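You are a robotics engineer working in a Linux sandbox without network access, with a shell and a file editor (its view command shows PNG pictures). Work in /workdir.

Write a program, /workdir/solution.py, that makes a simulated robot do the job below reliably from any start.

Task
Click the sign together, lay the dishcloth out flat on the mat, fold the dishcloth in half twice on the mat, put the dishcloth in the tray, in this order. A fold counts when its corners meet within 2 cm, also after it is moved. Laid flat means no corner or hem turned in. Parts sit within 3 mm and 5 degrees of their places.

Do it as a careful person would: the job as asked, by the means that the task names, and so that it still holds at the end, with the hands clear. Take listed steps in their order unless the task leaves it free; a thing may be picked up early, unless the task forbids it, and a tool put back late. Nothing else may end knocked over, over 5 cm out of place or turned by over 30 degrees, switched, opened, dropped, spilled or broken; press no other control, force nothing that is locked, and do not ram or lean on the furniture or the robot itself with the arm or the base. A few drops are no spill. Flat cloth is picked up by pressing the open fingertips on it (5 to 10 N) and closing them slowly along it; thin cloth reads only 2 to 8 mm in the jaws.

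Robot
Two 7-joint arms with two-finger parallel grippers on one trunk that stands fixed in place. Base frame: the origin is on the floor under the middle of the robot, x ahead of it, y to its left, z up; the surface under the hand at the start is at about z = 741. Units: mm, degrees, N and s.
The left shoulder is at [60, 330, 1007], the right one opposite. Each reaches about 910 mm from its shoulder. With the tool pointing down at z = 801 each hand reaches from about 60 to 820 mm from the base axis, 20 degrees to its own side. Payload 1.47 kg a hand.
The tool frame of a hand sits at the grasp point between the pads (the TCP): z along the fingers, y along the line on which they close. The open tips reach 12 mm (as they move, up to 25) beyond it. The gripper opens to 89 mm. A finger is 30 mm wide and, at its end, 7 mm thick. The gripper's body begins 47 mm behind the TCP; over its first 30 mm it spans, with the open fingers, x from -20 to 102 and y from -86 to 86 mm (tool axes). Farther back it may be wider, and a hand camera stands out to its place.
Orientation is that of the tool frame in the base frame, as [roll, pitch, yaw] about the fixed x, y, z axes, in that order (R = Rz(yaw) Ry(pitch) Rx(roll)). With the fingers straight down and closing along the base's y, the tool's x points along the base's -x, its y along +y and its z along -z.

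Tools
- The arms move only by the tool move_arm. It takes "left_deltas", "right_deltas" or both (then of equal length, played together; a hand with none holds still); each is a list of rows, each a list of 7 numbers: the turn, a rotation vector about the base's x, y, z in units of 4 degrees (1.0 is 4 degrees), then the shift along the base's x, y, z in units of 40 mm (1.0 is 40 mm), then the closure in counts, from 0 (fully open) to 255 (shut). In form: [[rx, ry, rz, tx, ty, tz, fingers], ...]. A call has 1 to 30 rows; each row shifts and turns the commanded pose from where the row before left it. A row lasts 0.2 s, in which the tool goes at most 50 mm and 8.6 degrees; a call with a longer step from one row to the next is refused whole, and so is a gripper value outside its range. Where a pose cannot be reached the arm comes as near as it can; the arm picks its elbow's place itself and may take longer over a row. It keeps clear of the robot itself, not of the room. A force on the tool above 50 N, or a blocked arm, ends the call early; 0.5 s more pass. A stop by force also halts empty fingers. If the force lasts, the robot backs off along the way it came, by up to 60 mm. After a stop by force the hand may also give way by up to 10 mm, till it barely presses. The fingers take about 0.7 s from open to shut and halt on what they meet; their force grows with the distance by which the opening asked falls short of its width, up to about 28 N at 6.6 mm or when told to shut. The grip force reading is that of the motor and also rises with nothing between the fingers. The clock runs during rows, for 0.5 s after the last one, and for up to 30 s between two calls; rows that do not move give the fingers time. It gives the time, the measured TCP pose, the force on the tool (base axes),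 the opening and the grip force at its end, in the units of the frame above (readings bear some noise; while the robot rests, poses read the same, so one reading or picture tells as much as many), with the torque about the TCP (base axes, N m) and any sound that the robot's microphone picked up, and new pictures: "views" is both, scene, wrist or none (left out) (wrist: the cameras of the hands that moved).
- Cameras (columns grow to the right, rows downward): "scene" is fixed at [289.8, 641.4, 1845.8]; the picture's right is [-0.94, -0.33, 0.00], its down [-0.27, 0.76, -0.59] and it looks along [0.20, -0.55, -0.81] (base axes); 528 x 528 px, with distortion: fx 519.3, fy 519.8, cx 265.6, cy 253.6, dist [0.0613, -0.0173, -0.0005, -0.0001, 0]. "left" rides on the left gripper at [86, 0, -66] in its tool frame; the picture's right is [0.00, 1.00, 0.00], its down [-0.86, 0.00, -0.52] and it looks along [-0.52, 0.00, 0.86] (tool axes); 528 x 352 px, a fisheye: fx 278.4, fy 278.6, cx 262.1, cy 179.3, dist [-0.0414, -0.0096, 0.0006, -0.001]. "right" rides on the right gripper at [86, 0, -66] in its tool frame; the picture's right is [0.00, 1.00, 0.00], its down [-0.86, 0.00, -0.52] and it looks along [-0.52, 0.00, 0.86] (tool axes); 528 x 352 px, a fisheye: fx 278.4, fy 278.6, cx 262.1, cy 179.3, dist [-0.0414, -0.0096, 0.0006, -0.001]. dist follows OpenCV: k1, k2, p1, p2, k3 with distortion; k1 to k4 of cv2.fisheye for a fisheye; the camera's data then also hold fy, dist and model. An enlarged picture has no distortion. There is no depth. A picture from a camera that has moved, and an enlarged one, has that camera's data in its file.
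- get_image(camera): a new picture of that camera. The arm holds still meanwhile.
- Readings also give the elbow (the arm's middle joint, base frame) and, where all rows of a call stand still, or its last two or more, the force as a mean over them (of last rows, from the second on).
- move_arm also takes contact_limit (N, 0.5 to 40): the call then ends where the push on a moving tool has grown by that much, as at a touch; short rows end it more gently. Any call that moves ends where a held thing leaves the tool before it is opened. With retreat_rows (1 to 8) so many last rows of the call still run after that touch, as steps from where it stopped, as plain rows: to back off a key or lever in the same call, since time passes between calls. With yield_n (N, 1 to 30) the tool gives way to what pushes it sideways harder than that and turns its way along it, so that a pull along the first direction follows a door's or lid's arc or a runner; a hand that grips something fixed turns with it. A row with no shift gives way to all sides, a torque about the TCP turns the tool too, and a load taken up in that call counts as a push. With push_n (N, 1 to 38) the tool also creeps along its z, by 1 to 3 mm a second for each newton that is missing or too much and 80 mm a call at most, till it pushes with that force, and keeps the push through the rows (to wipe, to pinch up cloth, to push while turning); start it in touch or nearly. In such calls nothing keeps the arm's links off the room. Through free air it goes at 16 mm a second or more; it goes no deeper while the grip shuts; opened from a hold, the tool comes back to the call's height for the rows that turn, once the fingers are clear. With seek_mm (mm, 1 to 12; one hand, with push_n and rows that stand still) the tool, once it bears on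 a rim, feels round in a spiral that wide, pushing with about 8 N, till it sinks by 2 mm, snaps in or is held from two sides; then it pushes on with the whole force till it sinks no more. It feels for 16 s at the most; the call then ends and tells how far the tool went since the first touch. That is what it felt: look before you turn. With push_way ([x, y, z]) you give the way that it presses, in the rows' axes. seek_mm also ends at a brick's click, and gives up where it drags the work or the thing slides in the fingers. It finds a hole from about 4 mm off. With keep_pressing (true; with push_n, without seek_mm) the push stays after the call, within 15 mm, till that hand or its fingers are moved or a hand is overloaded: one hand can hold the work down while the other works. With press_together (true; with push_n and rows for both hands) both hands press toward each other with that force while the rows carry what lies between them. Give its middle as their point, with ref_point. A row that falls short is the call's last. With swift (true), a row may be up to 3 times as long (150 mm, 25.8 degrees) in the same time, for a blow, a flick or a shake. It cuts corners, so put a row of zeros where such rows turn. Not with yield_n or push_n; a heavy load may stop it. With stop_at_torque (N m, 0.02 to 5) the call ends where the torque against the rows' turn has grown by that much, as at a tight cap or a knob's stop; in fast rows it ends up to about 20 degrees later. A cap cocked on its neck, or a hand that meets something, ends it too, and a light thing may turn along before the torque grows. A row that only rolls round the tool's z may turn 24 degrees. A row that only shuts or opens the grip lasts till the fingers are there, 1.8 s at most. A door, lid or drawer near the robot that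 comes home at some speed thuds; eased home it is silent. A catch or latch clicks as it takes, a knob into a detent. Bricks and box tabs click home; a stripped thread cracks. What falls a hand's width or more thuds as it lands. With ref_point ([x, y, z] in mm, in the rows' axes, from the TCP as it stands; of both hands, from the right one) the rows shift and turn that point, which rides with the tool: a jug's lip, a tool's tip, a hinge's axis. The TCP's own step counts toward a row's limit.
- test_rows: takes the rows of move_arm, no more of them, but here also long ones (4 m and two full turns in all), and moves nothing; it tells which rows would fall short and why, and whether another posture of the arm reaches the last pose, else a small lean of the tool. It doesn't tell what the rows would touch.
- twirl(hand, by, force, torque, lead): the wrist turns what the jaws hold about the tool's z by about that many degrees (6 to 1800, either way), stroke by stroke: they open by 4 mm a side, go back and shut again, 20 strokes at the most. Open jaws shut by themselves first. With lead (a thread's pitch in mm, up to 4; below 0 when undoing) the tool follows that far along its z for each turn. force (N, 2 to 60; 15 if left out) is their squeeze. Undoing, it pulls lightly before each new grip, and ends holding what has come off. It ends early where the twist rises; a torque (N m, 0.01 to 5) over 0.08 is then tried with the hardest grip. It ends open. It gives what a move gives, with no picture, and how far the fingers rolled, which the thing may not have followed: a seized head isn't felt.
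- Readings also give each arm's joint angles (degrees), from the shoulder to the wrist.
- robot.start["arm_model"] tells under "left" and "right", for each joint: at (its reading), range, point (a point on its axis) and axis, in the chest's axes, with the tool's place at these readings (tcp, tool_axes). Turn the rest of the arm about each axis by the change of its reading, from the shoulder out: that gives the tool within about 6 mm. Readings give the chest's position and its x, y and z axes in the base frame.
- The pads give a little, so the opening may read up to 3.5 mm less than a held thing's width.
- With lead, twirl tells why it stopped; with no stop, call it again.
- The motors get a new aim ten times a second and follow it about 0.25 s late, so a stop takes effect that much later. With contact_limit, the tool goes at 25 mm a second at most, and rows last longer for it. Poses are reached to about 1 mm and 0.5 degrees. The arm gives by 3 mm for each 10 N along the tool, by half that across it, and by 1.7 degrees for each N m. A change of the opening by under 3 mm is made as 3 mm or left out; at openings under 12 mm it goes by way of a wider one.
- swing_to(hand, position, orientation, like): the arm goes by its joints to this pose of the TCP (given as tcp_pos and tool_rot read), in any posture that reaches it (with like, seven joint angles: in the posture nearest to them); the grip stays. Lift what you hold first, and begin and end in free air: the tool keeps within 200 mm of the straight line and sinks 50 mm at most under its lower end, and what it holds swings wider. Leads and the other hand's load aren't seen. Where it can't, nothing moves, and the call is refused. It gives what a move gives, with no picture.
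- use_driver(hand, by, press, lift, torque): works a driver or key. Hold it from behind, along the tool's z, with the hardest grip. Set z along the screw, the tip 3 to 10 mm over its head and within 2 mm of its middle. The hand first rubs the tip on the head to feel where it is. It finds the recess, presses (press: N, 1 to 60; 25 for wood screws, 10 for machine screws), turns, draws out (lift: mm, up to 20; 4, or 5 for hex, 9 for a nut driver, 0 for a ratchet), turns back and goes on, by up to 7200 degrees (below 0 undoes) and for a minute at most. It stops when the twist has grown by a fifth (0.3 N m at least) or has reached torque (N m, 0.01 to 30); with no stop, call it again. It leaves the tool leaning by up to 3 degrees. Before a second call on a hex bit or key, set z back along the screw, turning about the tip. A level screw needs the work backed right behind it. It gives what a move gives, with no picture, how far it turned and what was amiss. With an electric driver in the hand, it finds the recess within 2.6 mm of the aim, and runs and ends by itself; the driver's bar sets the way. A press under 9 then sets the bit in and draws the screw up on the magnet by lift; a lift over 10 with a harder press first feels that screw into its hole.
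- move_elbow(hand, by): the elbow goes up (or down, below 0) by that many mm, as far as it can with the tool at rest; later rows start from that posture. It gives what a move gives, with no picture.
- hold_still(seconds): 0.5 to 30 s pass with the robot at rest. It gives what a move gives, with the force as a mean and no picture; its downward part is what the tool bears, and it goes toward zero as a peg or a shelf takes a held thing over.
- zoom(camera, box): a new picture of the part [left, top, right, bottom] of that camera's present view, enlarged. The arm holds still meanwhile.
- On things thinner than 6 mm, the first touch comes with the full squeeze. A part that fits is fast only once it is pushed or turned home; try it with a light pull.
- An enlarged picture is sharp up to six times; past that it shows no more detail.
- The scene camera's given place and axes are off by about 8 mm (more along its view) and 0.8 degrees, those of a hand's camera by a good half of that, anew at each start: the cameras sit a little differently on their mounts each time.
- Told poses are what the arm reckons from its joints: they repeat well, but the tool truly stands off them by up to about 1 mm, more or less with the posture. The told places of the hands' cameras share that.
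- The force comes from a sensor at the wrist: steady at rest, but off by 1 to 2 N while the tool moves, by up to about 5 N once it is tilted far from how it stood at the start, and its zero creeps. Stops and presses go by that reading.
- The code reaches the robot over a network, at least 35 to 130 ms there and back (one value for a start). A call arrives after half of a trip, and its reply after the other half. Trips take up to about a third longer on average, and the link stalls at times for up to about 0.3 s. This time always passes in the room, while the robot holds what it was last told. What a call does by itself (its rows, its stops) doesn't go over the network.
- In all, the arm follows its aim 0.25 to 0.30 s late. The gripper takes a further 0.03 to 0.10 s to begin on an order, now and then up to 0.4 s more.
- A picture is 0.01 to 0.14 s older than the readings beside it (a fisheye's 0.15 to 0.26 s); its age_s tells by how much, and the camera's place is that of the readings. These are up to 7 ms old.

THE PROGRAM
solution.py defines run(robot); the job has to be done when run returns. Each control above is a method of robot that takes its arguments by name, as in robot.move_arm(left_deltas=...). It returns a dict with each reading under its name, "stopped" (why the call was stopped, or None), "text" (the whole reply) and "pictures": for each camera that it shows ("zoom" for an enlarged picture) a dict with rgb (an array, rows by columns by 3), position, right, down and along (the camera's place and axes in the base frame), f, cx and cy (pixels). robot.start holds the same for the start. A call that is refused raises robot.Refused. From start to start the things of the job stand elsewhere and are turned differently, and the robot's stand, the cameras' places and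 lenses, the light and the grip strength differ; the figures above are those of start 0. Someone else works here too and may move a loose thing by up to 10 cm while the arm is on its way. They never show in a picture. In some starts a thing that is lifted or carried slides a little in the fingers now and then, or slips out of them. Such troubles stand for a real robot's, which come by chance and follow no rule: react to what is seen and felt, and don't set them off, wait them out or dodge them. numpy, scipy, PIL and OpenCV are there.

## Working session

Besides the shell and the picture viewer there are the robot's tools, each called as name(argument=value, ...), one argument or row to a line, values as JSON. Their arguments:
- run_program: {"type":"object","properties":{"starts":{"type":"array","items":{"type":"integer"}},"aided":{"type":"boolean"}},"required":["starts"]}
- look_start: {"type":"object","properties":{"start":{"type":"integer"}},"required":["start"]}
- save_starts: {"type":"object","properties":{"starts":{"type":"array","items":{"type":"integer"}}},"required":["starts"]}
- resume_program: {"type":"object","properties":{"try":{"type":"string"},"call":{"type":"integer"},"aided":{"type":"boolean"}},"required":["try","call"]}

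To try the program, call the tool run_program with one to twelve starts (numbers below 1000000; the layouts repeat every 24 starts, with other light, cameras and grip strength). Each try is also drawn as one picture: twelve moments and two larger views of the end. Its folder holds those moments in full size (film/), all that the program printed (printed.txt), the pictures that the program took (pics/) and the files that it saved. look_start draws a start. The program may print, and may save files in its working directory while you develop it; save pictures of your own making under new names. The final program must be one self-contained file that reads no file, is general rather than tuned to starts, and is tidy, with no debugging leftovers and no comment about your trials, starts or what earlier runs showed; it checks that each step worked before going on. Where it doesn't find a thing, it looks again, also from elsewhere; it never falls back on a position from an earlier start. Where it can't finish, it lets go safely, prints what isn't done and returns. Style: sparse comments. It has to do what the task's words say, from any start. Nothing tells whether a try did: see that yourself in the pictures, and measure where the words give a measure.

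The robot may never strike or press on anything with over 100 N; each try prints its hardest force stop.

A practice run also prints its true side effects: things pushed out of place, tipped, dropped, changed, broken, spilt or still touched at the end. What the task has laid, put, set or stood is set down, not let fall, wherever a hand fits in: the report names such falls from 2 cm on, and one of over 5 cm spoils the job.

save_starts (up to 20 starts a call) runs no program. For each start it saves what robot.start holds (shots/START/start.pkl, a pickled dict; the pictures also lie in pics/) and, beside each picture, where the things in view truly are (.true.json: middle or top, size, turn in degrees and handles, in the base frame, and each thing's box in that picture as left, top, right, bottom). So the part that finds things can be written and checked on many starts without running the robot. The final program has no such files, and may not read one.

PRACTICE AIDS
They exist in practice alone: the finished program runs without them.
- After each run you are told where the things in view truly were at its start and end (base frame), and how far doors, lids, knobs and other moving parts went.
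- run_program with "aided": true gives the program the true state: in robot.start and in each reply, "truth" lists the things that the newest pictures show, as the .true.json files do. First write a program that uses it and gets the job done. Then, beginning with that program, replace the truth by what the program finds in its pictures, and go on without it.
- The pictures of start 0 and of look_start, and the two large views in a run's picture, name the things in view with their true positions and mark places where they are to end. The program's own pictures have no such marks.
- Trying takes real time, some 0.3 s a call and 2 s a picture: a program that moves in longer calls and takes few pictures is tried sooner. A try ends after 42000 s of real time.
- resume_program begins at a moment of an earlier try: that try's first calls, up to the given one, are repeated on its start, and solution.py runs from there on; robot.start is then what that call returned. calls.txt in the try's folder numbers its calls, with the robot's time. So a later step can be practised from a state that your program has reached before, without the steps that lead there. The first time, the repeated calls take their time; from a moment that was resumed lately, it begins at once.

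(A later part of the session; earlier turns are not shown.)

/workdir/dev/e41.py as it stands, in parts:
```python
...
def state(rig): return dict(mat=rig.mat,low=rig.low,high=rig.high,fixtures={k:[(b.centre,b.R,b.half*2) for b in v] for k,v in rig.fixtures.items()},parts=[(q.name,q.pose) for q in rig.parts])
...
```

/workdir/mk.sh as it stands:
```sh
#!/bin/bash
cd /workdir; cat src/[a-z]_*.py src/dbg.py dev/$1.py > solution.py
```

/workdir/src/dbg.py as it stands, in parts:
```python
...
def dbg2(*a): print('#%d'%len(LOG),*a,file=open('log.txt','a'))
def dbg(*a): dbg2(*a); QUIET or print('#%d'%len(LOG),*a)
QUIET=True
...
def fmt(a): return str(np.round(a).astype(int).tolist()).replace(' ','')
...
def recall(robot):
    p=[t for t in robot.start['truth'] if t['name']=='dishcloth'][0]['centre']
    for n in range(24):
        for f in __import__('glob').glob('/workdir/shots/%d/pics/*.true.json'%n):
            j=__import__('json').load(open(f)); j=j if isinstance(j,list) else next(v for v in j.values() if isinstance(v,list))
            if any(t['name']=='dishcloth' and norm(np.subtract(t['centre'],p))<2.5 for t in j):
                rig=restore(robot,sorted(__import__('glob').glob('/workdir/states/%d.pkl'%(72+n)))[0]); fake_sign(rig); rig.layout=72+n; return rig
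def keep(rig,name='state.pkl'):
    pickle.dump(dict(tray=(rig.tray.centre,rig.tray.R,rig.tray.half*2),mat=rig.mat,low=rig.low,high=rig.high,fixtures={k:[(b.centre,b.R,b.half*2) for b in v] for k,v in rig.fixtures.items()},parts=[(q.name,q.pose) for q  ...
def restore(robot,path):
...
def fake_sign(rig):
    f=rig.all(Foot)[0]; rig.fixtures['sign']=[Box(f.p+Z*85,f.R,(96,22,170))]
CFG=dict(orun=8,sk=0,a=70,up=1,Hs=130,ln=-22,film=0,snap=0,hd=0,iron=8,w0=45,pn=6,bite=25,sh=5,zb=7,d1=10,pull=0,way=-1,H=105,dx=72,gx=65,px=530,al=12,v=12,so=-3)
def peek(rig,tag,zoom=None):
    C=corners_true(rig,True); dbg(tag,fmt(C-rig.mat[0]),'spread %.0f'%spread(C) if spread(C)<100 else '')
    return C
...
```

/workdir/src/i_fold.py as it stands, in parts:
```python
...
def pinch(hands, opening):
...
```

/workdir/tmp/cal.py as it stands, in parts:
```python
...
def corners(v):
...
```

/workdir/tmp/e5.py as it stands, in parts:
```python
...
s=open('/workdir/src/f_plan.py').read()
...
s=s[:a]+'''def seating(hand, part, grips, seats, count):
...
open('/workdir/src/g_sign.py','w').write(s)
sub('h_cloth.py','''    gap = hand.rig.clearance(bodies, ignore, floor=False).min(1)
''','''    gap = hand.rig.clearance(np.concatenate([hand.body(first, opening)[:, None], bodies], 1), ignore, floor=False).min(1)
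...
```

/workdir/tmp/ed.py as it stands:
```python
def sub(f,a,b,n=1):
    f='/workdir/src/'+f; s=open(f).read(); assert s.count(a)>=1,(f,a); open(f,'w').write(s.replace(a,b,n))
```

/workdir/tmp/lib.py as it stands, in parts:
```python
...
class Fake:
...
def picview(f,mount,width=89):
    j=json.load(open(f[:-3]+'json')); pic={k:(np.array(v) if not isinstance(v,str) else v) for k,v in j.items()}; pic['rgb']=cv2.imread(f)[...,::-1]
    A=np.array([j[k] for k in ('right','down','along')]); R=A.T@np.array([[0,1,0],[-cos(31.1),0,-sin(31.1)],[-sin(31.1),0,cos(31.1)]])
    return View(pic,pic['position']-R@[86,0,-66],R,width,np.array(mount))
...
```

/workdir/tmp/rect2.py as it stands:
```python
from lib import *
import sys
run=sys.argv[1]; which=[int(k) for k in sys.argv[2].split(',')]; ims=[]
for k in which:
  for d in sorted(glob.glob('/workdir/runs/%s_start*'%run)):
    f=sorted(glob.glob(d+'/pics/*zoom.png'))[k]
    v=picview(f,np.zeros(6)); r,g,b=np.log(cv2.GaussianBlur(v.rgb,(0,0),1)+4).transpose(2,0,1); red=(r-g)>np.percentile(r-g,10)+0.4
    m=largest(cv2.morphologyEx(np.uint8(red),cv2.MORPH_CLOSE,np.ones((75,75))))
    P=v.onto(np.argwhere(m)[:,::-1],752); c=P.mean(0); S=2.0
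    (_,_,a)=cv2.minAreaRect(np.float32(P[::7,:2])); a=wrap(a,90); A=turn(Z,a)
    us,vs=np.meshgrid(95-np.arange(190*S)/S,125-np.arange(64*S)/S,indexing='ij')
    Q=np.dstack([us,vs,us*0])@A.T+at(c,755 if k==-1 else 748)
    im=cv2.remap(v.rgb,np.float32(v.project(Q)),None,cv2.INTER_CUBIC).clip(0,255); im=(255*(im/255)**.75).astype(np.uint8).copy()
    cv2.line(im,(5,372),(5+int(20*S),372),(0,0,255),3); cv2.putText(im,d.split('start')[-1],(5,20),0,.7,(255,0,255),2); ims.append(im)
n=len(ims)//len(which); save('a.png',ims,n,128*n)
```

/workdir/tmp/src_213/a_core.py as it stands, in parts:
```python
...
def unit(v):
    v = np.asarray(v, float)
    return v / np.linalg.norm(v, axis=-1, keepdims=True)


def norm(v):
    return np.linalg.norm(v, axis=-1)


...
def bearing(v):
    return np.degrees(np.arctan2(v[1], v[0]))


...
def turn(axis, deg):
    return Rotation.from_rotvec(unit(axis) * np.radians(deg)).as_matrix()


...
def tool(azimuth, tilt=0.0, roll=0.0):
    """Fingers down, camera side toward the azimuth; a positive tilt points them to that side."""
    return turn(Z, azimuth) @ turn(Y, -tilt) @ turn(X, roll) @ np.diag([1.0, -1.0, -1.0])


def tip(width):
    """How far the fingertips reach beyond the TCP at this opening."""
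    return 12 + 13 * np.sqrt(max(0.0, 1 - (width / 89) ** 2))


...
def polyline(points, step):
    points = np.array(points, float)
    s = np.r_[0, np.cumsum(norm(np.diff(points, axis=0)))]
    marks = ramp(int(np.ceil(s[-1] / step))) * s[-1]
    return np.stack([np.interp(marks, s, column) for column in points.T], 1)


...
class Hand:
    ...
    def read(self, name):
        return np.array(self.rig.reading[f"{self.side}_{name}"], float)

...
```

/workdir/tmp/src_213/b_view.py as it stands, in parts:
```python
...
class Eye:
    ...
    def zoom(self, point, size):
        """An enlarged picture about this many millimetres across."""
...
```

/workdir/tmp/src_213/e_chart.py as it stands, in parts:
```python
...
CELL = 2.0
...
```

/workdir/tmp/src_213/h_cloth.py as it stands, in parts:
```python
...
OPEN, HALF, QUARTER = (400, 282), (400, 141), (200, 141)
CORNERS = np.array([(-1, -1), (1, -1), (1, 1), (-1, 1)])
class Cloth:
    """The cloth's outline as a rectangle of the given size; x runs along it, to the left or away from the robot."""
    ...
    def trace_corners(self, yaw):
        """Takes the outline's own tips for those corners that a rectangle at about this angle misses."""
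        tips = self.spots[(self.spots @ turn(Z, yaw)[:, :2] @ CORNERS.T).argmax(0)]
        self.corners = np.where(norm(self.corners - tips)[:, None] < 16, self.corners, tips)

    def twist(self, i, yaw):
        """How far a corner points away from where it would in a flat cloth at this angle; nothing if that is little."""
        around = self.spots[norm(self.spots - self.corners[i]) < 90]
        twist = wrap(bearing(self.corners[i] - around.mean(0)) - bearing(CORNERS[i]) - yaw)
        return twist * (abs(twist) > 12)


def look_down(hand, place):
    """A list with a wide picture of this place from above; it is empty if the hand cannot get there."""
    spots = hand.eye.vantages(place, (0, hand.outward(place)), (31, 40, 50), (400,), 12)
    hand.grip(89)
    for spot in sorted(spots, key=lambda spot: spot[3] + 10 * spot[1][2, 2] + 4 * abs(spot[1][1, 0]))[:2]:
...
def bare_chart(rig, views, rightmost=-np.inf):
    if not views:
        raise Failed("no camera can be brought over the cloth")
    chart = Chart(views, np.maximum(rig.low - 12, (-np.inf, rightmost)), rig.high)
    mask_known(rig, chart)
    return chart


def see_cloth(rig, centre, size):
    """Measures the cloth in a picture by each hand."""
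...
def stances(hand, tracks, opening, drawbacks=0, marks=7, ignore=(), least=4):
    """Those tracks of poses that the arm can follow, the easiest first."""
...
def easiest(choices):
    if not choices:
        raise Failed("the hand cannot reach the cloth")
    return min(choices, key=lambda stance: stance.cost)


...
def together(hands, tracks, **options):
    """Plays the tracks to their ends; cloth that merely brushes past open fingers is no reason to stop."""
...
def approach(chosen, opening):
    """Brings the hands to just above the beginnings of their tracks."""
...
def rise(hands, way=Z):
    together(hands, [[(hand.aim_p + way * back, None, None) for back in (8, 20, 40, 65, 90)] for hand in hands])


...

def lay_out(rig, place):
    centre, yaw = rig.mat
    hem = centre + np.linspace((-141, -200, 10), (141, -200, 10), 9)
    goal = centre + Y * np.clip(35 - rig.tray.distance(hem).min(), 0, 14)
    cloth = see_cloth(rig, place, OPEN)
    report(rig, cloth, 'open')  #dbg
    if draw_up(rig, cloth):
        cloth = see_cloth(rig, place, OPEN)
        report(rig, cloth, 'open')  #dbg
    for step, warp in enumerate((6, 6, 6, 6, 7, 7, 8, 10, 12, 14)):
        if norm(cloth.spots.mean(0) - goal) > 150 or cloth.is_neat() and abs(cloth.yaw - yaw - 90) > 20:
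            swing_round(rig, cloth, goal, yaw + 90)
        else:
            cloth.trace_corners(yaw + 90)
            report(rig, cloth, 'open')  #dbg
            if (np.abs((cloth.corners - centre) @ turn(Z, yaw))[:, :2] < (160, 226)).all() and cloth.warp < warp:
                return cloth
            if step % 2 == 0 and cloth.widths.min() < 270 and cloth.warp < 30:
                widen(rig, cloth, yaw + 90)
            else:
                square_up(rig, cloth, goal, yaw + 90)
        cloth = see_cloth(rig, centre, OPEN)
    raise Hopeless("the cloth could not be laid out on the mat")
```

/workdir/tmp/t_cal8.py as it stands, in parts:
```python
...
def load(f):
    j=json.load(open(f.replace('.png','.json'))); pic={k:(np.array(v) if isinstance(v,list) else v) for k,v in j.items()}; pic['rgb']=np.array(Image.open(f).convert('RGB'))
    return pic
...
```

View /workdir/tmp/a.png

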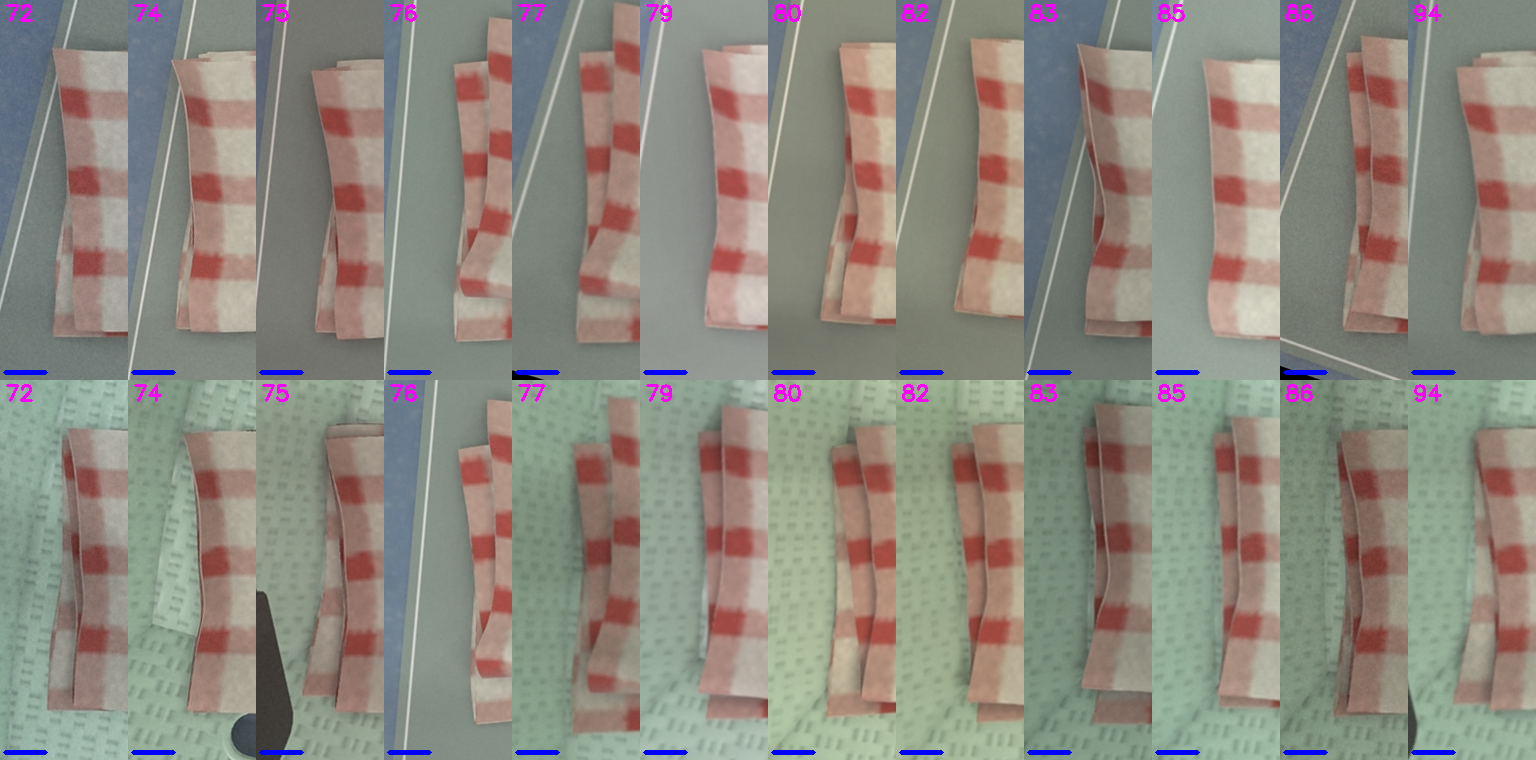

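```bash
cd /workdir/tmp; sed -i "s|    f=sorted(glob.glob(d+'/pics/\*zoom.png'))\[k\]|    fs=sorted(glob.glob(d+'/pics/*zoom.png')); f=fs[max(-len(fs),min(k,len(fs)-1))]|" rect2.py; python3 rect2.py 215 -4,-3,-2,-1; python3 -c "
import cv2; im=cv2.imread('a.png'); cv2.imwrite('a.png',cv2.vconcat([im[k*380+200:k*380+380] for k in range(4)]))"
```

```text
(no output)
```

View /workdir/tmp/a.png

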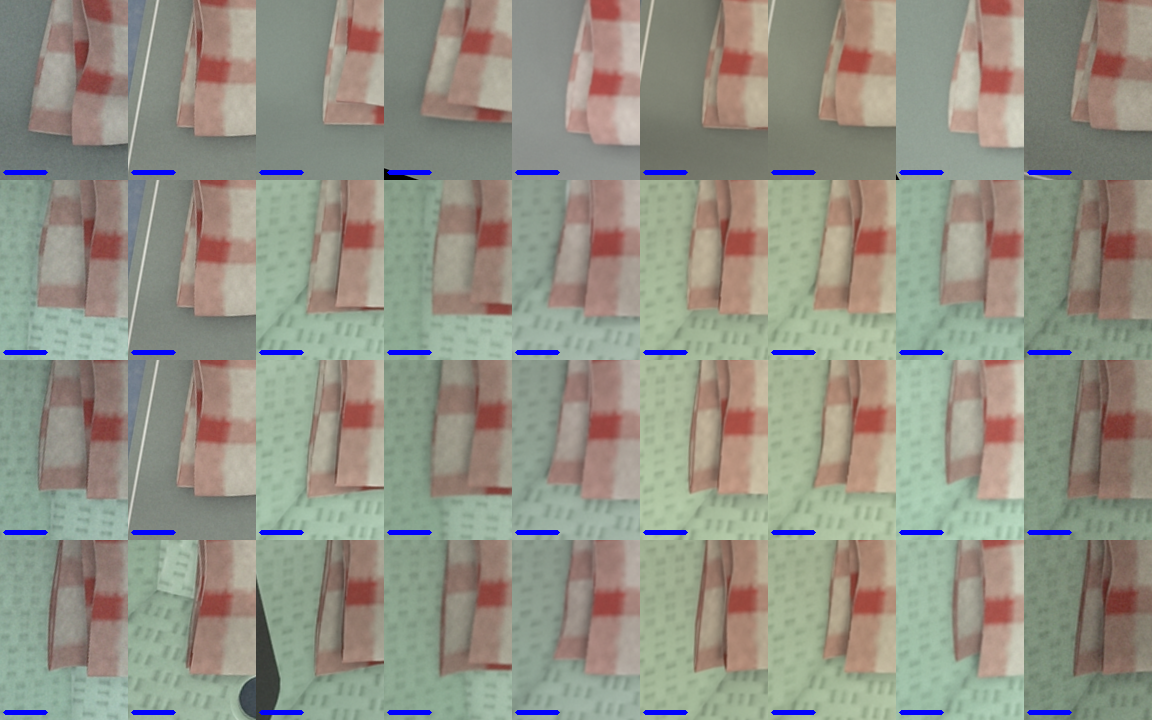

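```bash
cd /workdir; python3 tmp/p4.py >/dev/null; python3 - <<'E'
import numpy as np
R=np.load('/workdir/tmp/p4.npy')
# c2v normalised to d1=10
k=np.interp(R[:,2],[6,10,17],[-5,0,4]); v2=R[:,3]+k; v3=R[:,4]+k
for a,b in ((0,4),(4,4.6),(4.6,5),(5,5.5),(5.5,6),(6,6.5),(6.5,7),(7,8),(8,9),(9,20)):
    m=(R[:,13]>=a)&(R[:,13]<b); print(a,b,m.sum(),'fail',((R[m,11]>20)|(R[m,7]>20)).sum(),'v2 %.1f+-%.1f v3 %.1f+-%.1f'%(np.median(v2[m]),v2[m].std(),np.median(v3[m]),v3[m].std()))
for r,a,b in sorted(zip(R.tolist(),v2,v3),key=lambda t:t[0][13]):
    if r[13]<5 or r[13]>=8.6: print('%d_%d p%d%s %.1f/%.1f v %d %d u %d Q%d T%d'%(r[0],r[1],r[16],'lr'[int(r[17])],r[12],r[13],a,b,r[14],r[7],r[11]),end=' | ')
E
ls -d runs/*_start*/pics | cut -d/ -f2 | cut -c1-3 | uniq | tr '\n' ' '
```

```text
0 4 5 fail 3 v2 7.0+-6.4 v3 -10.0+-7.7
4 4.6 4 fail 1 v2 4.0+-9.3 v3 8.0+-11.4
4.6 5 13 fail 4 v2 4.0+-4.1 v3 1.0+-13.0
5 5.5 7 fail 1 v2 6.0+-3.0 v3 8.0+-6.3
5.5 6 32 fail 1 v2 5.0+-2.1 v3 6.0+-4.4
6 6.5 78 fail 8 v2 3.0+-2.9 v3 9.0+-4.4
6.5 7 49 fail 6 v2 2.0+-3.1 v3 4.6+-5.1
7 8 3 fail 1 v2 0.0+-3.1 v3 0.0+-5.6
8 9 1 fail 0 v2 -2.0+-0.0 v3 -9.0+-0.0
9 20 4 fail 4 v2 11.5+-5.7 v3 10.5+-8.1
187_259 p56l 8.7/3.5 v 8 -15 u 37 Q96 T38 | 158_179 p0l 7.6/3.6 v 20 -17 u -5 Q37 T27 | 209_72 p0r 7.1/3.7 v 7 0 u 2 Q15 T41 | 198_94 p19r 7.4/3.9 v 2 2 u 10 Q13 T17 | 212_94 p5r 7.0/3.9 v 3 -10 u 9 Q16 T17 | 156_94 p0r 6.2/4.3 v 19 23 u 17 Q31 T24 | 159_86 p1r 7.1/4.3 v 9 14 u 4 Q11 T6 | 212_76 p4r 6.3/4.3 v -5 2 u -4 Q6 T12 | 160_192 p0r 8.9/4.4 v -1 -7 u 5 Q16 T12 | 209_86 p0r 7.8/4.7 v 11 37 u -2 Q40 T46 | 212_86 p2r 8.1/4.7 v 5 2 u -2 Q10 T14 | 156_72 p0r 7.5/4.8 v 3 4 u 5 Q13 T10 | 156_85 p17r 6.0/4.8 v 5 0 u 5 Q11 T11 | 158_177 p0r 6.8/4.8 v 4 -2 u 4 Q11 T9 | 159_77 p0r 6.8/4.8 v 5 -1 u 3 Q12 T21 | 160_181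 p15r 7.2/4.8 v 6 0 u 3 Q13 T12 | 180_250 p0r 7.5/4.8 v 13 35 u 1 Q36 T34 | 196_268 p2r 7.5/4.8 v -1 11 u -4 Q11 T13 | 198_77 p17r 6.5/4.8 v -1 1 u -2 Q10 T26 | 211_77 p0r 6.5/4.8 v 0 0 u -1 Q9 T14 | 215_77 p0r 6.5/4.8 v 0 -4 u 1 Q10 T11 | 160_184 p0r 6.8/4.9 v 4 10 u 2 Q10 T8 | 162_76 p3r 9.2/9.2 v 13 10 u 0 Q17 T48 | 160_204 p11r 10.1/9.7 v 4 0 u -2 Q12 T22 | 164_82 p0r 10.5/10.5 v 9 10 u -5 Q15 T44 | 168_89 p1l 10.8/10.5 v 19 22 u -1 Q30 T76 | 168 169 170 171 172 173 174 175 176 177 178 179 180 181 182 183 184 185 186 187 188 189 190 191 192 193 194 195 196 197 198 199 200 201 202 203 204 205 206 207 208 209 210 211 212 213 214 215 
```

```bash
cd /workdir; python3 - <<'E'
import numpy as np
R=np.load('/workdir/tmp/p4.npy')
for l in range(24):
    m=R[:,1]%24==l
    print(l,'p%d'%np.median(R[m,16]) if m.any() else '',' '.join('%s%.1f%s'%('lr'[int(r[17])],r[13],'*' if r[11]>20 or r[7]>20 else '') for r in R[m]))
for h in (0,1):
    m=(R[:,17]==h)&(R[:,2]>8); print('lr'[h],m.sum(),((R[m,11]>20)|(R[m,7]>20)).sum(),'thin',(R[m,13]<5).sum(),'retry',(R[m,8]>1).sum(),'sd v2 %.1f u %.1f'%(R[m,3].std(),R[m,14].std()))
E
for d in 209_start86 209_start72 212_start94 212_start76 212_start74 212_start91 212_start83 212_start95 212_start79; do echo $d; grep -A8 " strip m" runs/$d/log.txt | grep -E "strip m|miss|scoop" | cut -c1-140; done
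```

```text
0 p0 r4.8 r6.4 r6.5 r4.4 r6.5 r6.1 r6.4 r6.8* r3.7* r7.1* r6.5 r6.8 r6.1
1 p19 l6.8 l5.9 l5.6 l5.5
2 p60 r6.1* r5.4 r7.6 r6.0 r5.9 r6.0 r6.4 r6.4 r6.3 r6.5 r5.3 r6.9 r6.0
3 p25 r6.3 r6.5 r6.3 r6.4 r5.9 r5.1 r6.3 r6.3
4 p2 r5.3 r5.2 r5.5 r6.9* r6.3 r9.2* r6.3 r6.3* r6.5 r4.8 r5.9 r6.3 r6.3 r4.3 r6.3* r5.9
5 p0 r6.1 r6.0 r4.8* r6.5* r6.1 r6.5 r6.5 r4.8* r6.1 r4.8 r6.5 r6.5* r4.8
6 p0 l6.9 l6.8 l6.0 l6.9 l6.4 l5.7 l5.6 l5.6
7 p35 r6.3 r6.9* r5.9 r6.3 r6.9 r8.4 r6.5 r6.3 r6.3 r6.3* r6.9
8 p0 r7.2 r5.5 r5.6 r5.9 r6.4 r6.4 r6.4 r5.0 r6.4* r6.4 r6.0 r6.4 r6.8 r6.0
9 p3 r4.8 r5.5 r6.4
10 p0 r6.0 r6.3 r10.5* r6.3 r6.3 r4.8* r6.8 r6.2* r6.0 r6.0* r6.3 r5.7 r6.3* r6.3
11 p4 l3.6* l6.5 l6.5 l6.4 l5.6 l5.3*
12 p9 r5.9 r6.4 r9.7* r6.4
13 p22 r4.8 r6.4 r4.8 r6.4 r6.4 r6.4 r5.9 r6.4 r6.0 r6.4 r5.6* r6.0
14 p0 r6.5 r4.3 r5.9 r6.0 r6.6 r5.9 r4.7* r5.6 r4.7 r6.8 r5.6
15 p3 l6.2 l6.5
16 p8 r4.9 r6.8 r6.0
17 p7 l6.8 l10.5* l6.5 l6.1 l6.5 l6.5 l6.8 l5.6
18 p0 l6.0 l5.6 l6.5
19 p56 l6.3 l6.5* l3.5* l6.3 l5.7
20 p1 r5.5 r6.4 r6.1
21 p0 r6.0 r6.5
22 p5 r4.3* r6.3 r5.9 r6.8 r3.9 r6.2 r6.2 r3.9 r5.9
23 p4 r6.8 r6.7 r6.5 r6.4 r6.5 r5.6 r6.2 r6.8 r6.8 r6.8 r6.8
l 35 4 thin 2 retry 1 sd v2 4.9 u 6.4
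r 147 17 thin 20 retry 7 sd v2 3.7 u 3.8
209_start86
#87 strip m0.91 a0.99 yaw 98 B-T left,right [-1,-2] [4,-5]
#92 miss -5.5 roll 2.14 [ 539.5 -234.6  764.4] [-4.3 -1.8 12.1]
#93 miss -3.4 roll 1.86 [ 539.4 -234.2  764.5] [-2.6 -1.  10. ]
#95 scoop 7.8 4.7
209_start72
#87 strip m0.93 a0.99 yaw 102 B-T left,right [0,-3] [5,-4]
#92 miss -6.7 roll 2.14 [ 541.6 -282.7  764.4] [-3.7 -0.5 10. ]
#93 miss 1.4 roll 1.80 [ 541.7 -282.6  764.4] [-4.4 -0.8 11.8]
#95 scoop 7.1 3.7
212_start94
#66 strip m0.94 a1.00 yaw 94 B-T left,right [1,-5] [5,-6]
#71 miss -15.3 roll 2.14 [ 466.1 -181.7  764.2] [-4.3 -1.9 11.5]
#72 miss -7.8 roll 1.37 [ 466.1 -181.8  764.2] [-4.4 -0.3 10.9]
#73 miss 7.8 roll 0.98 [ 466.6 -180.8  763.9] [-3.4  0.2  9.8]
#74 miss -6.1 roll 1.37 [ 466.7 -180.9  764. ] [-2.7 -1.  10.1]
#75 miss -2.4 roll 1.07 [ 466.7 -180.7  764. ] [-3.4  0.6 10.1]
#77 scoop 7.0 3.9
212_start76
#87 strip m0.94 a0.99 yaw 90 B-T left,right [1,-1] [4,-6]
#92 miss -3.7 roll 2.14 [ 449.1 -334.7  764.1] [-3.  -0.8 10.9]
#94 scoop 6.3 4.3
212_start74
#69 strip m0.93 a0.98 yaw 98 B-T left,right [-1,-5] [6,-6]
#74 miss -5.1 roll 2.14 [ 529.6 -207.1  764.5] [-3.  -1.1  9.6]
#75 miss -2.8 roll 1.88 [ 529.7 -207.2  764.4] [-3.7 -1.4 11.3]
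#77 scoop 6.4 5.3
212_start91
#68 strip m0.92 a0.98 yaw 88 B-T left,right [-2,-4] [5,-9]
#76 miss 11.0 roll 2.14 [499.5 -78.1 764.3] [-3.3  1.9 12.2]
#77 miss -1.9 roll 2.68 [499.4 -78.6 764.3] [-1.6  0.5 11.3]
#79 scoop 6.5 5.7
212_start83
#70 strip m0.92 a0.99 yaw 98 B-T left,right [-1,-2] [6,-7]
#78 miss 13.5 roll 2.14 [ 477.5 -125.1  764.5] [-3.2  2.7 12. ]
#79 miss 14.4 roll 2.81 [ 477.5 -126.5  764.1] [-2.4  1.4 12.5]
#80 miss -1.4 roll 3.53 [ 477.5 -126.8  764.2] [-1.2 -0.3 11.3]
#82 scoop 6.5 5.6
212_start95
#64 strip m0.95 a1.00 yaw 86 B-T left,right [0,-7] [5,-8]
#69 miss -4.5 roll 2.14 [ 493.3 -233.1  764.4] [-4.3 -0.7 10.4]
#70 miss -5.1 roll 1.91 [ 493.3 -233.1  764.3] [-5.1 -1.  12.2]
#71 miss -2.9 roll 1.65 [ 493.4 -232.6  764.3] [-4.2 -1.  13.2]
#73 scoop 8.7 6.8
212_start79grep: runs/212_start79/log.txt: No such file or directory
```

```bash
cd /workdir; for d in 209_start86 180_start250 156_start94 158_start179 168_start89 164_start82 162_start76 164_start91 212_start86 212_start94 212_start95 212_start82; do echo -n "$d "; grep -E "^#[0-9]+ (top|down|open \[\[.*y|brushed)" runs/$d/log.txt | cut -d' ' -f2- | sed -E 's/\[\[[-0-9,]*\],/[/' | tr '\n' ' '; echo; done; python3 - <<'E'
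import cv2,glob,numpy as np
ims=[]
for d in '209_start86 180_start250 168_start89 209_start72 212_start86 212_start82'.split():
    f=sorted(glob.glob('/workdir/runs/%s/pics/*zoom.png'%d))
    L=[l for l in open('/workdir/runs/%s/log.txt'%d) if ' quarter m' in l][0]; n=int(L.split()[0][1:])
    g=min(f,key=lambda s:abs(int(s.split('/')[-1][:3])-n-4)); im=cv2.resize(cv2.imread(g),(400,400)); cv2.putText(im,d,(5,20),0,.7,(255,0,255),2); ims.append(im)
cv2.imwrite('/workdir/tmp/b.png',np.vstack([np.hstack(ims[:3]),np.hstack(ims[3:])]))
E
```

```text
209_start86 top 0 [[11,-216,138],[12,-201,130]] y189 down [[2,-68,14],[6,-59,7]] y189 open [[0,9,6],[7,-2,17]] y189 brushed [[-2,11,1],[8,37,3]] y190 
180_start250 top 0 [[11,-222,133],[15,-212,123]] y191 down [[4,-68,9],[14,-70,6]] y191 open [[3,12,0],[13,7,12]] y191 brushed [[0,13,-1],[13,37,-2]] y198 
156_start94 top 0 [[34,-221,159],[38,-209,141]] y197 down [[29,-84,34],[36,-73,15]] y195 open [[20,13,2],[27,1,18]] y195 brushed [[17,14,-1],[22,19,9]] y199 
158_start179 top 0 [[15,-223,133],[10,-193,144]] y198 down [[-11,-72,11],[-4,-57,19]] y199 open [[-3,16,5],[-7,-41,5]] y200 brushed [[-3,17,5],[-4,-22,3]] y226 
168_start89 top 1 [[15,-226,134],[31,-216,111]] y191 down [[-2,-63,11],[24,-73,4]] y191 open [[0,22,5],[8,14,13]] y191 brushed [[-1,21,-2],[5,25,1]] y212 
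164_start82 top 0 [[17,-236,135],[29,-222,113]] y202 down [[3,-76,13],[23,-79,4]] y202 open [[-3,9,6],[7,-1,18]] y202 brushed [[-5,9,1],[-5,10,3]] y212 
162_start76 top 3 [[27,-233,133],[37,-221,114]] y190 down [[5,-69,9],[27,-74,5]] y190 open [[1,16,-1],[10,10,14]] y190 brushed [[0,16,0],[8,13,3]] y190 
164_start91 top 52 [[8,-225,134],[7,-221,129]] y197 down [[5,-64,16],[9,-64,11]] y194 open [[6,3,1],[8,-5,14]] y195 brushed [[6,4,1],[8,-2,10]] y224 
212_start86 top 2 [[6,-220,145],[10,-214,140]] y189 down [[-9,-65,17],[-4,-60,12]] y185 open [[-2,5,1],[5,-4,17]] y186 brushed [[-2,5,1],[2,2,9]] y191 
212_start94 top 5 [[20,-208,156],[24,-192,149]] y175 down [[15,-76,33],[21,-63,28]] y175 open [[10,-14,27],[15,-32,19]] y175 brushed [[9,2,4],[19,-8,12]] y198 
212_start95 top 5 [[13,-224,135],[15,-221,129]] y175 down [[5,-72,15],[6,-70,8]] y174 open [[0,0,2],[5,-7,15]] y174 brushed [[-2,0,2],[3,11,7]] y177 
212_start82 top 2 [[11,-222,137],[10,-214,131]] y191 down [[-1,-67,12],[4,-66,9]] y189 open [[2,6,0],[3,-5,18]] y188 brushed [[1,6,1],[5,6,12]] y194 
```

View /workdir/tmp/b.png

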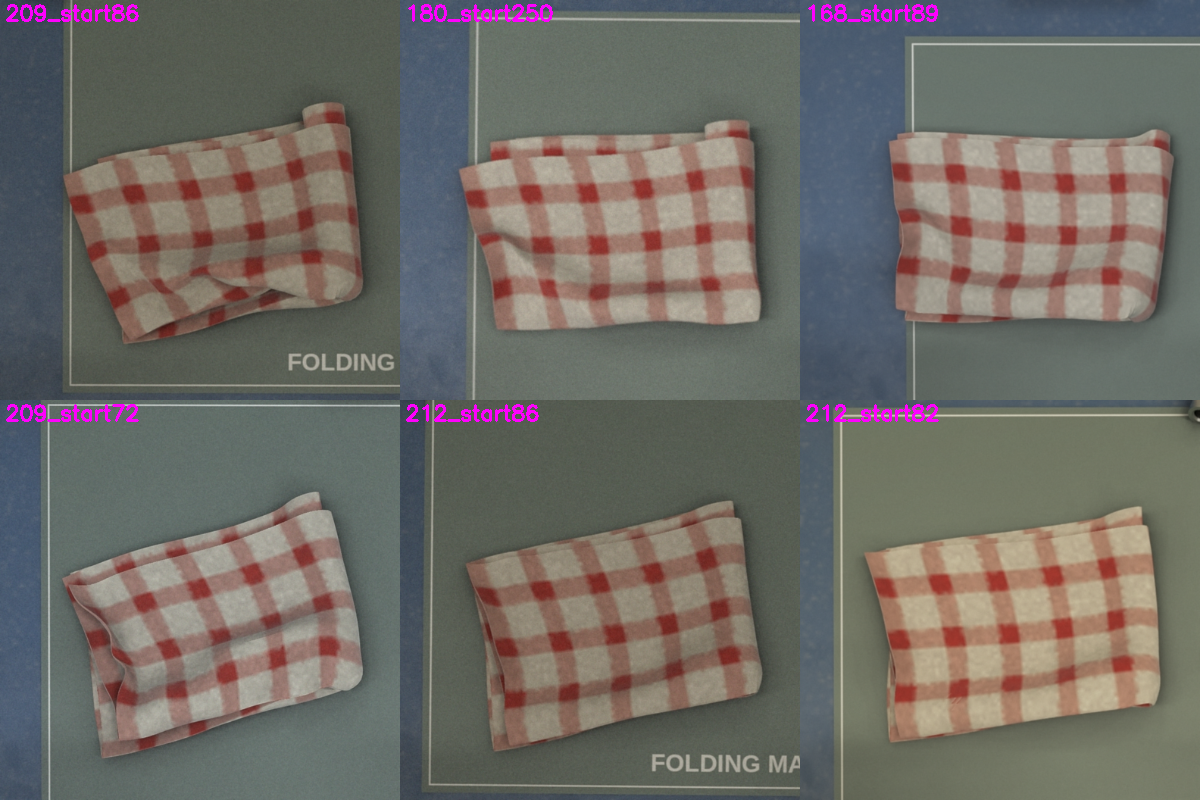

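```bash
cd /workdir; python3 - <<'E'
import glob,re,collections
D=collections.defaultdict(list)
for d in sorted(glob.glob('/workdir/runs/*_start*')):
    r=int(d.split('/')[-1][:3])
    if r<160: continue
    try: L=open(d+'/log.txt').read().split('\n')
    except FileNotFoundError: continue
    i=[k for k,l in enumerate(L) if ' slide ' in l]
    if not i: continue
    m=re.findall(r"\[(-?\d+),(-?\d+),",L[i[0]]); nxt=[l for l in L[i[0]:] if ' open m' in l]
    if not nxt: continue
    w=re.search(r'warp (\d+)',nxt[0])[1]; du=any('draw up' in l and int(l.split()[-1])>=25 for l in L)
    D[int(d.split('start')[-1].split('_')[0])%24].append('%s%s:%s'%('u' if du else '',m[1][0],w))
for k in sorted(D): print(k,' '.join(D[k][-12:]))
E
cat runs/213_start297/printed.txt; sed -n 396,413p runs/213_start297/calls.txt | tr '\n' ';'
```

```text
Trying again: the frame is not seen in the fingers.
Stopped: the cloth could not be laid out on the mat.
Not done: laying the cloth out; folding the cloth; putting the cloth in the tray.
396 587.5 s swing_to;397 590.1 s swing_to;398 591.3 s move_arm;399 593.5 s swing_to;400 594.8 s hold_still;401 594.8 s get_image;402 598.7 s swing_to;403 600.7 s move_arm;404 603.0 s swing_to;405 605.5 s swing_to;406 607.5 s move_arm;407 609.2 s swing_to;408 611.6 s move_arm;409 613.2 s move_arm;410 615.4 s move_arm;411 617.1 s move_arm;412 619.7 s swing_to;413 621.0 s move_arm;Traceback (most recent call last):
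  File "<stdin>", line 13, in <module>
IndexError: list index out of range
```

```bash
cd /workdir; grep -h " slide " runs/215_start72/log.txt runs/160_start181/log.txt; cat > tmp/p5.py <<'E'
import glob,re,collections
D=collections.defaultdict(list)
for d in sorted(glob.glob('/workdir/runs/*_start*')):
    r=int(d.split('/')[-1][:3])
    if r<160: continue
    try: L=open(d+'/log.txt').read().split('\n')
    except FileNotFoundError: continue
    i=[k for k,l in enumerate(L) if re.match(r'#\d+ slide \[',l)]
    if not i: continue
    m=re.findall(r"\[(-?\d+),(-?\d+),",L[i[0]]); nxt=[l for l in L[i[0]:] if ' open m' in l]
    if len(nxt)<2: continue
    w=re.search(r'warp (\d+)',nxt[1])[1]; du=any('draw up' in l and int(l.split()[-1])>=25 for l in L)
    D[int(d.split('start')[-1].split('_')[0])%24].append('%s%s:%s'%('u' if du else '',m[1][0],w))
for k in sorted(D): print(k,' '.join(D[k][-10:]))
E
python3 tmp/p5.py; ls -d runs/*_start{153,177,249,273} 2>/dev/null; grep -E " (open|slide|draw|cover)" runs/196_start273/log.txt | cut -c1-150
```

```text
#12 slide [(6.2, '[165,-10,24]'), (6.2, '[-75,-105,24]')]
#574 slide [(6.5, '[165,-10,24]'), (10.3, '[-55,-105,24]')]
0 -75:4 -75:3 -75:3 -75:7 -75:1 -55:6 -75:1 -75:1 -75:2 -75:2
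1 -115:5
4 u-95:6
7 u-75:2 -75:3
8 -55:7 -55:6 -55:6 -55:6 -55:6 -55:7 -55:8 -55:5 -55:6 -55:7
11 -55:7
13 -95:3 -95:2 -95:2 -95:3 -95:2 -95:3 -95:2
20 u-95:4 u-95:3
22 -95:5 -95:5 -95:4
runs/147_start153
runs/158_start177
runs/180_start249
runs/181_start249
runs/194_start273
runs/196_start273
#276 cover [[-183,564,0],[-172,282,0],[230,293,0],[219,574,0]]
#276 cover m0.94 a0.96 yaw 2 at [32,426] warp 6 err 6 w [282,282]
```

```bash
cd /workdir/tmp; python3 - <<'E'
from ed import sub
sub('h_cloth.py','''        return twist * (abs(twist) > 12)
''','''        return twist * (abs(twist) > 12)

    @property
    def angles(self):
        """The outline's angle at each corner; one that is turned in leaves a blunt tip."""
        return (norm(self.spots - self.corners[:, None]) < 70).sum(1) * CELL ** 2 / (np.pi * 70 ** 2) * 360
''')
sub('h_cloth.py','''def lay_out(rig, place):''','''def turn_out(rig, cloth, i, yaw):
    """Lifts the cloth near a corner that is turned in till this hangs free, and lays it down so that the corner trails."""
    axes = turn(Z, yaw)[:, :2]
    inward = -unit(axes @ CORNERS[i])
    p = cloth.corners[i - 1] + cloth.corners[i - 3] - cloth.corners[i - 2] + inward * CFG['ti'] + Z * tip(50)
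    way = [(0, 0), *polyline(CFG['tw'], 14)]
    tracks = [[(p + inward * d + Z * z, tool(bearing(inward) + spin)) for d, z in way] for spin in CFG['ts']]
    stance = easiest([stance for hand in rig.hands for stance in stances(hand, tracks, 50)])
    dbg('turn out', i, stance.hand.side)  #dbg
    hands = approach([stance], 50)
    pinch(hands, 50)
    together(hands, [[(p, R, None) for p, R in stance.track[1:]] + [(None, None, w) for w in (15, 30, 50, 50)]])
    rise(hands)


def lay_out(rig, place):''')
sub('h_cloth.py','''            if step % 2 == 0 and cloth.widths.min() < 270''','''            dbg('angles', fmt(cloth.angles))  #dbg
            if step % 3 == 1 and cloth.angles.max() > 110 and cloth.warp > 14:
                turn_out(rig, cloth, cloth.angles.argmax(), yaw + 90)
            elif step % 2 == 0 and cloth.widths.min() < 270''')
sub('dbg.py',"CFG=dict(","CFG=dict(ti=115,ts=(90,-90),tw=[(0,0),(20,140),(35,100),(110,10)],")
E
cat > t_ang.py <<'E'
from lib import *
import sys,pickle,re
# corner angles in the pictures taken after the swing
def angles(d,n0,n1,st):
    vs=[picview(f,np.zeros(6)) for f in (n0,n1)]
    for v,m in zip(vs,st['mounts']): pass
    return vs
E
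sed -n 1,40p lib.py; grep -n -A14 "^def mask_known" ../src/*.py | cut -d- -f3- | head -30
```

```text
import glob,pickle
exec(''.join(open(f).read() for f in sorted(glob.glob('/workdir/src/[a-z]_*.py')))+open('/workdir/src/dbg.py').read())
class Fake:
    def __init__(s,n): s.start=pickle.load(open(f'/workdir/shots/{n}/start.pkl','rb'))
def survey(n):
    d=glob.glob(f'/workdir/runs/04[45]_start{n+24}/out.pkl')[0]; o=pickle.load(open(d,'rb'))
    T={}
    for t in o.pop('truth'): T.setdefault(t['name'],[]).append(t)
    return {k:View(*v) for k,v in o.items()},T
def save(name,ims,cols,W=1600):
    ims=[np.clip(i,0,255).astype(np.uint8) for i in ims]; ims=[cv2.cvtColor(i,cv2.COLOR_GRAY2RGB) if i.ndim==2 else i for i in ims]
    h=max(i.shape[0] for i in ims); w=max(i.shape[1] for i in ims); out=np.zeros((h*((len(ims)+cols-1)//cols),w*cols,3),np.uint8)
    for k,i in enumerate(ims): out[h*(k//cols):,w*(k%cols):][:i.shape[0],:i.shape[1]]=i
    if out.shape[1]>W: out=cv2.resize(out,(W,out.shape[0]*W//out.shape[1]),interpolation=cv2.INTER_AREA)
    cv2.imwrite('/workdir/tmp/'+name,out[...,::-1])
def closeups(n):
    o=pickle.load(open(f'/workdir/runs/046_start{n}/out.pkl','rb')); return {k:View(*v) for k,v in o.items()}
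def overlay(v,pieces,hidden=None,g=.6,sp=1.5):
    im=(255*(v.rgb/255)**g).astype(np.uint8).copy()
    pts,nr=outline(v,pieces,hidden or [],sp)
    for u in v.project(pts): cv2.circle(im,tuple((u*8).round().astype(int).tolist()),9,(255,255,0),-1,shift=3)
    return im
def dark(v): return -np.log(cv2.GaussianBlur(v.rgb[...,2],(0,0),.8)+12)
import json
def picview(f,mount,width=89):
    j=json.load(open(f[:-3]+'json')); pic={k:(np.array(v) if not isinstance(v,str) else v) for k,v in j.items()}; pic['rgb']=cv2.imread(f)[...,::-1]
    A=np.array([j[k] for k in ('right','down','along')]); R=A.T@np.array([[0,1,0],[-cos(31.1),0,-sin(31.1)],[-sin(31.1),0,cos(31.1)]])
    return View(pic,pic['position']-R@[86,0,-66],R,width,np.array(mount))
def unpack(t):
    pic=dict(t[0]); pic['rgb']=cv2.imdecode(pic['rgb'],1); return View(pic,*t[1:])
KINDS={'foot':Foot,'post':Post,'frame':Frame,'card':Card,'clip':Clip}
def dataset(pat='runs/06[01]_start*/data.pkl'):
    for f in sorted(glob.glob(pat)):
        o=pickle.load(open(f,'rb')); rig=Rig(Fake(0)); st=o['state']; rig.mat,rig.low,rig.high=st['mat'],st['low'],st['high']
        rig.fixtures={k:[Box(*b) for b in v] for k,v in st['fixtures'].items()}
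        rig.parts=[KINDS[n](*pose) for n,pose in st['parts'] if n!='post']+[true_part(t) for t in o['truth'].get('sign post',[])]
        yield int(f.split('start')[1].split('/')[0]),rig,o
../src/e_chart.py:206:def mask_known(rig, chart, sought=None):
    """Covers all that is known in the pictures and returns the cells in which a part could be."""
    lettering = Box(rig.mat[0] - heading(rig.mat[1]) * 141, turn(Z, rig.mat[1]), (16, 120, 1))
    floor = Box(at(rig.tray.centre, TABLE), rig.tray.R, (290, 200, 1))
    for view, free in zip(chart.views, chart.free):
        ground = view.onto(np.indices(view.size).T, TABLE)[..., :2]
        free &= ((ground > rig.low + 10) & (ground < rig.high - 10)).all(-1)
    for box in itertools.chain([lettering, floor], *(boxes for name, boxes in rig.fixtures.items()
                                                     if name != "block" or type(sought) is not Card)):
        chart.cover([box.lattice()], 4)
    for part in rig.parts:
        if not part.stands_on(sought):
            chart.cover(part.pieces(), 2)
    allowed = ((chart.grid > rig.low + 25) & (chart.grid < rig.high - 25)).all(-1)
    return allowed & (rig.fixtures["leaflet"][0].distance(np.dstack([chart.grid, np.full(allowed.shape, TABLE)])) > 4)
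```

```bash
cd /workdir/tmp; cat > t_ang.py <<'E'
from lib import *
import sys,re
def show(d,fs,state):
    rig=restore(Fake(0),state); fake_sign(rig) if 'sign' not in rig.fixtures else 0
    vs=[picview(f,rig.hands['right' in f].eye.mount*(d in state)) for f in fs]
    c=Cloth(bare_chart(rig,vs),OPEN); c.trace_corners(rig.mat[1]+90)
    print(d,fs[0].split('/')[-1][:3],'warp %.0f area %.3f'%(c.warp,c.area/400/282),fmt(c.angles),fmt(c.widths),fmt(norm(c.corners-c.corners[[1,2,3,0]])))
fs=sorted(f for f in glob.glob('/workdir/runs/213_start297/pics/*t.png') if f.split('/')[-1]>'441')
for k in range(0,12,2): show('213_start297',fs[k:k+2],'/workdir/runs/181_start249/state.pkl')
n=0
for d in sorted(glob.glob('/workdir/runs/*_start*')):
    try: L=open(d+'/log.txt').read().split('\n')
    except FileNotFoundError: continue
    if not glob.glob(d+'/pics') or not glob.glob(d+'/state.pkl'): continue
    W=[(int(re.search(r'warp (\d+)',l)[1]),l) for l in L if ' open m' in l and 60<int(l.split()[5])<120]
    if W and max(W)[0]>12: print(d[14:],[w for w,l in W[1::2]],end='; ')
E
python3 t_ang.py
```

```text
213_start297 441 warp 29 area 0.958 [140,87,88,78] [243,281] [388,281,408,243]
213_start297 463 warp 25 area 0.942 [128,88,88,78] [248,276] [389,276,404,248]
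213_start297 487 warp 24 area 0.935 [130,87,91,92] [241,281] [383,281,394,241]
213_start297 509 warp 16 area 0.957 [133,90,88,80] [268,280] [378,280,404,268]
213_start297 531 warp 18 area 0.960 [131,88,90,82] [248,281] [394,281,396,248]
213_start297 553 warp 17 area 0.959 [134,89,88,77] [269,283] [374,283,406,269]
179_start48 [7, 5]; 179_start72 [1]; 198_start72 [1]; 212_start80 [5]; 214_start80 [6]; 
```

```bash
cd /workdir; cat > dev/e85.py <<'E'
_swing=swing_round
def swing_round(rig,cloth,centre,yaw):
    _swing(rig,cloth,centre,yaw)
    if CFG.get('made'): return
    CFG['made']=1; cloth=see_cloth(rig,rig.mat[0],OPEN); old={k:CFG[k] for k in ('ti','tw','ts')}
    CFG.update(CFG['mk']); turn_out(rig,cloth,CFG.get('ci',0),yaw); CFG.update(old)
MA=dict(ti=120,ts=(90,-90),tw=[(0,0),(0,125),(0,100),(-50,55),(-40,60),(30,10)])
MB=dict(ti=60,ts=(90,-90),tw=[(0,0),(45,80),(45,50),(-5,9)])
def run(robot):
    global QUIET; c=CFG; QUIET=True
    rig=recall(robot); keep(rig)
    line=[l for l in open('/workdir/dev/cfgs.txt') if l.startswith(('%d '%rig.layout,'* '))][0].split(' ',1)[1].strip(); dbg2('CFG',line)
    c.update(eval('dict(%s)'%line))
    try: cloth=lay_out(rig,rig.mat[0]+Y*350); rig.right.eye.zoom(cloth.p,460)
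    except (Failed,Hopeless) as why: print('FAILED',why); peek(rig,'end')
E
cat > dev/cfgs.txt <<'E'
77 mk=MA
82 mk=MB
75 mk=MA,ts=(0,180)
94 mk=MB,ts=(0,180)
E
./mk.sh e85
```

```text
(no output)
```

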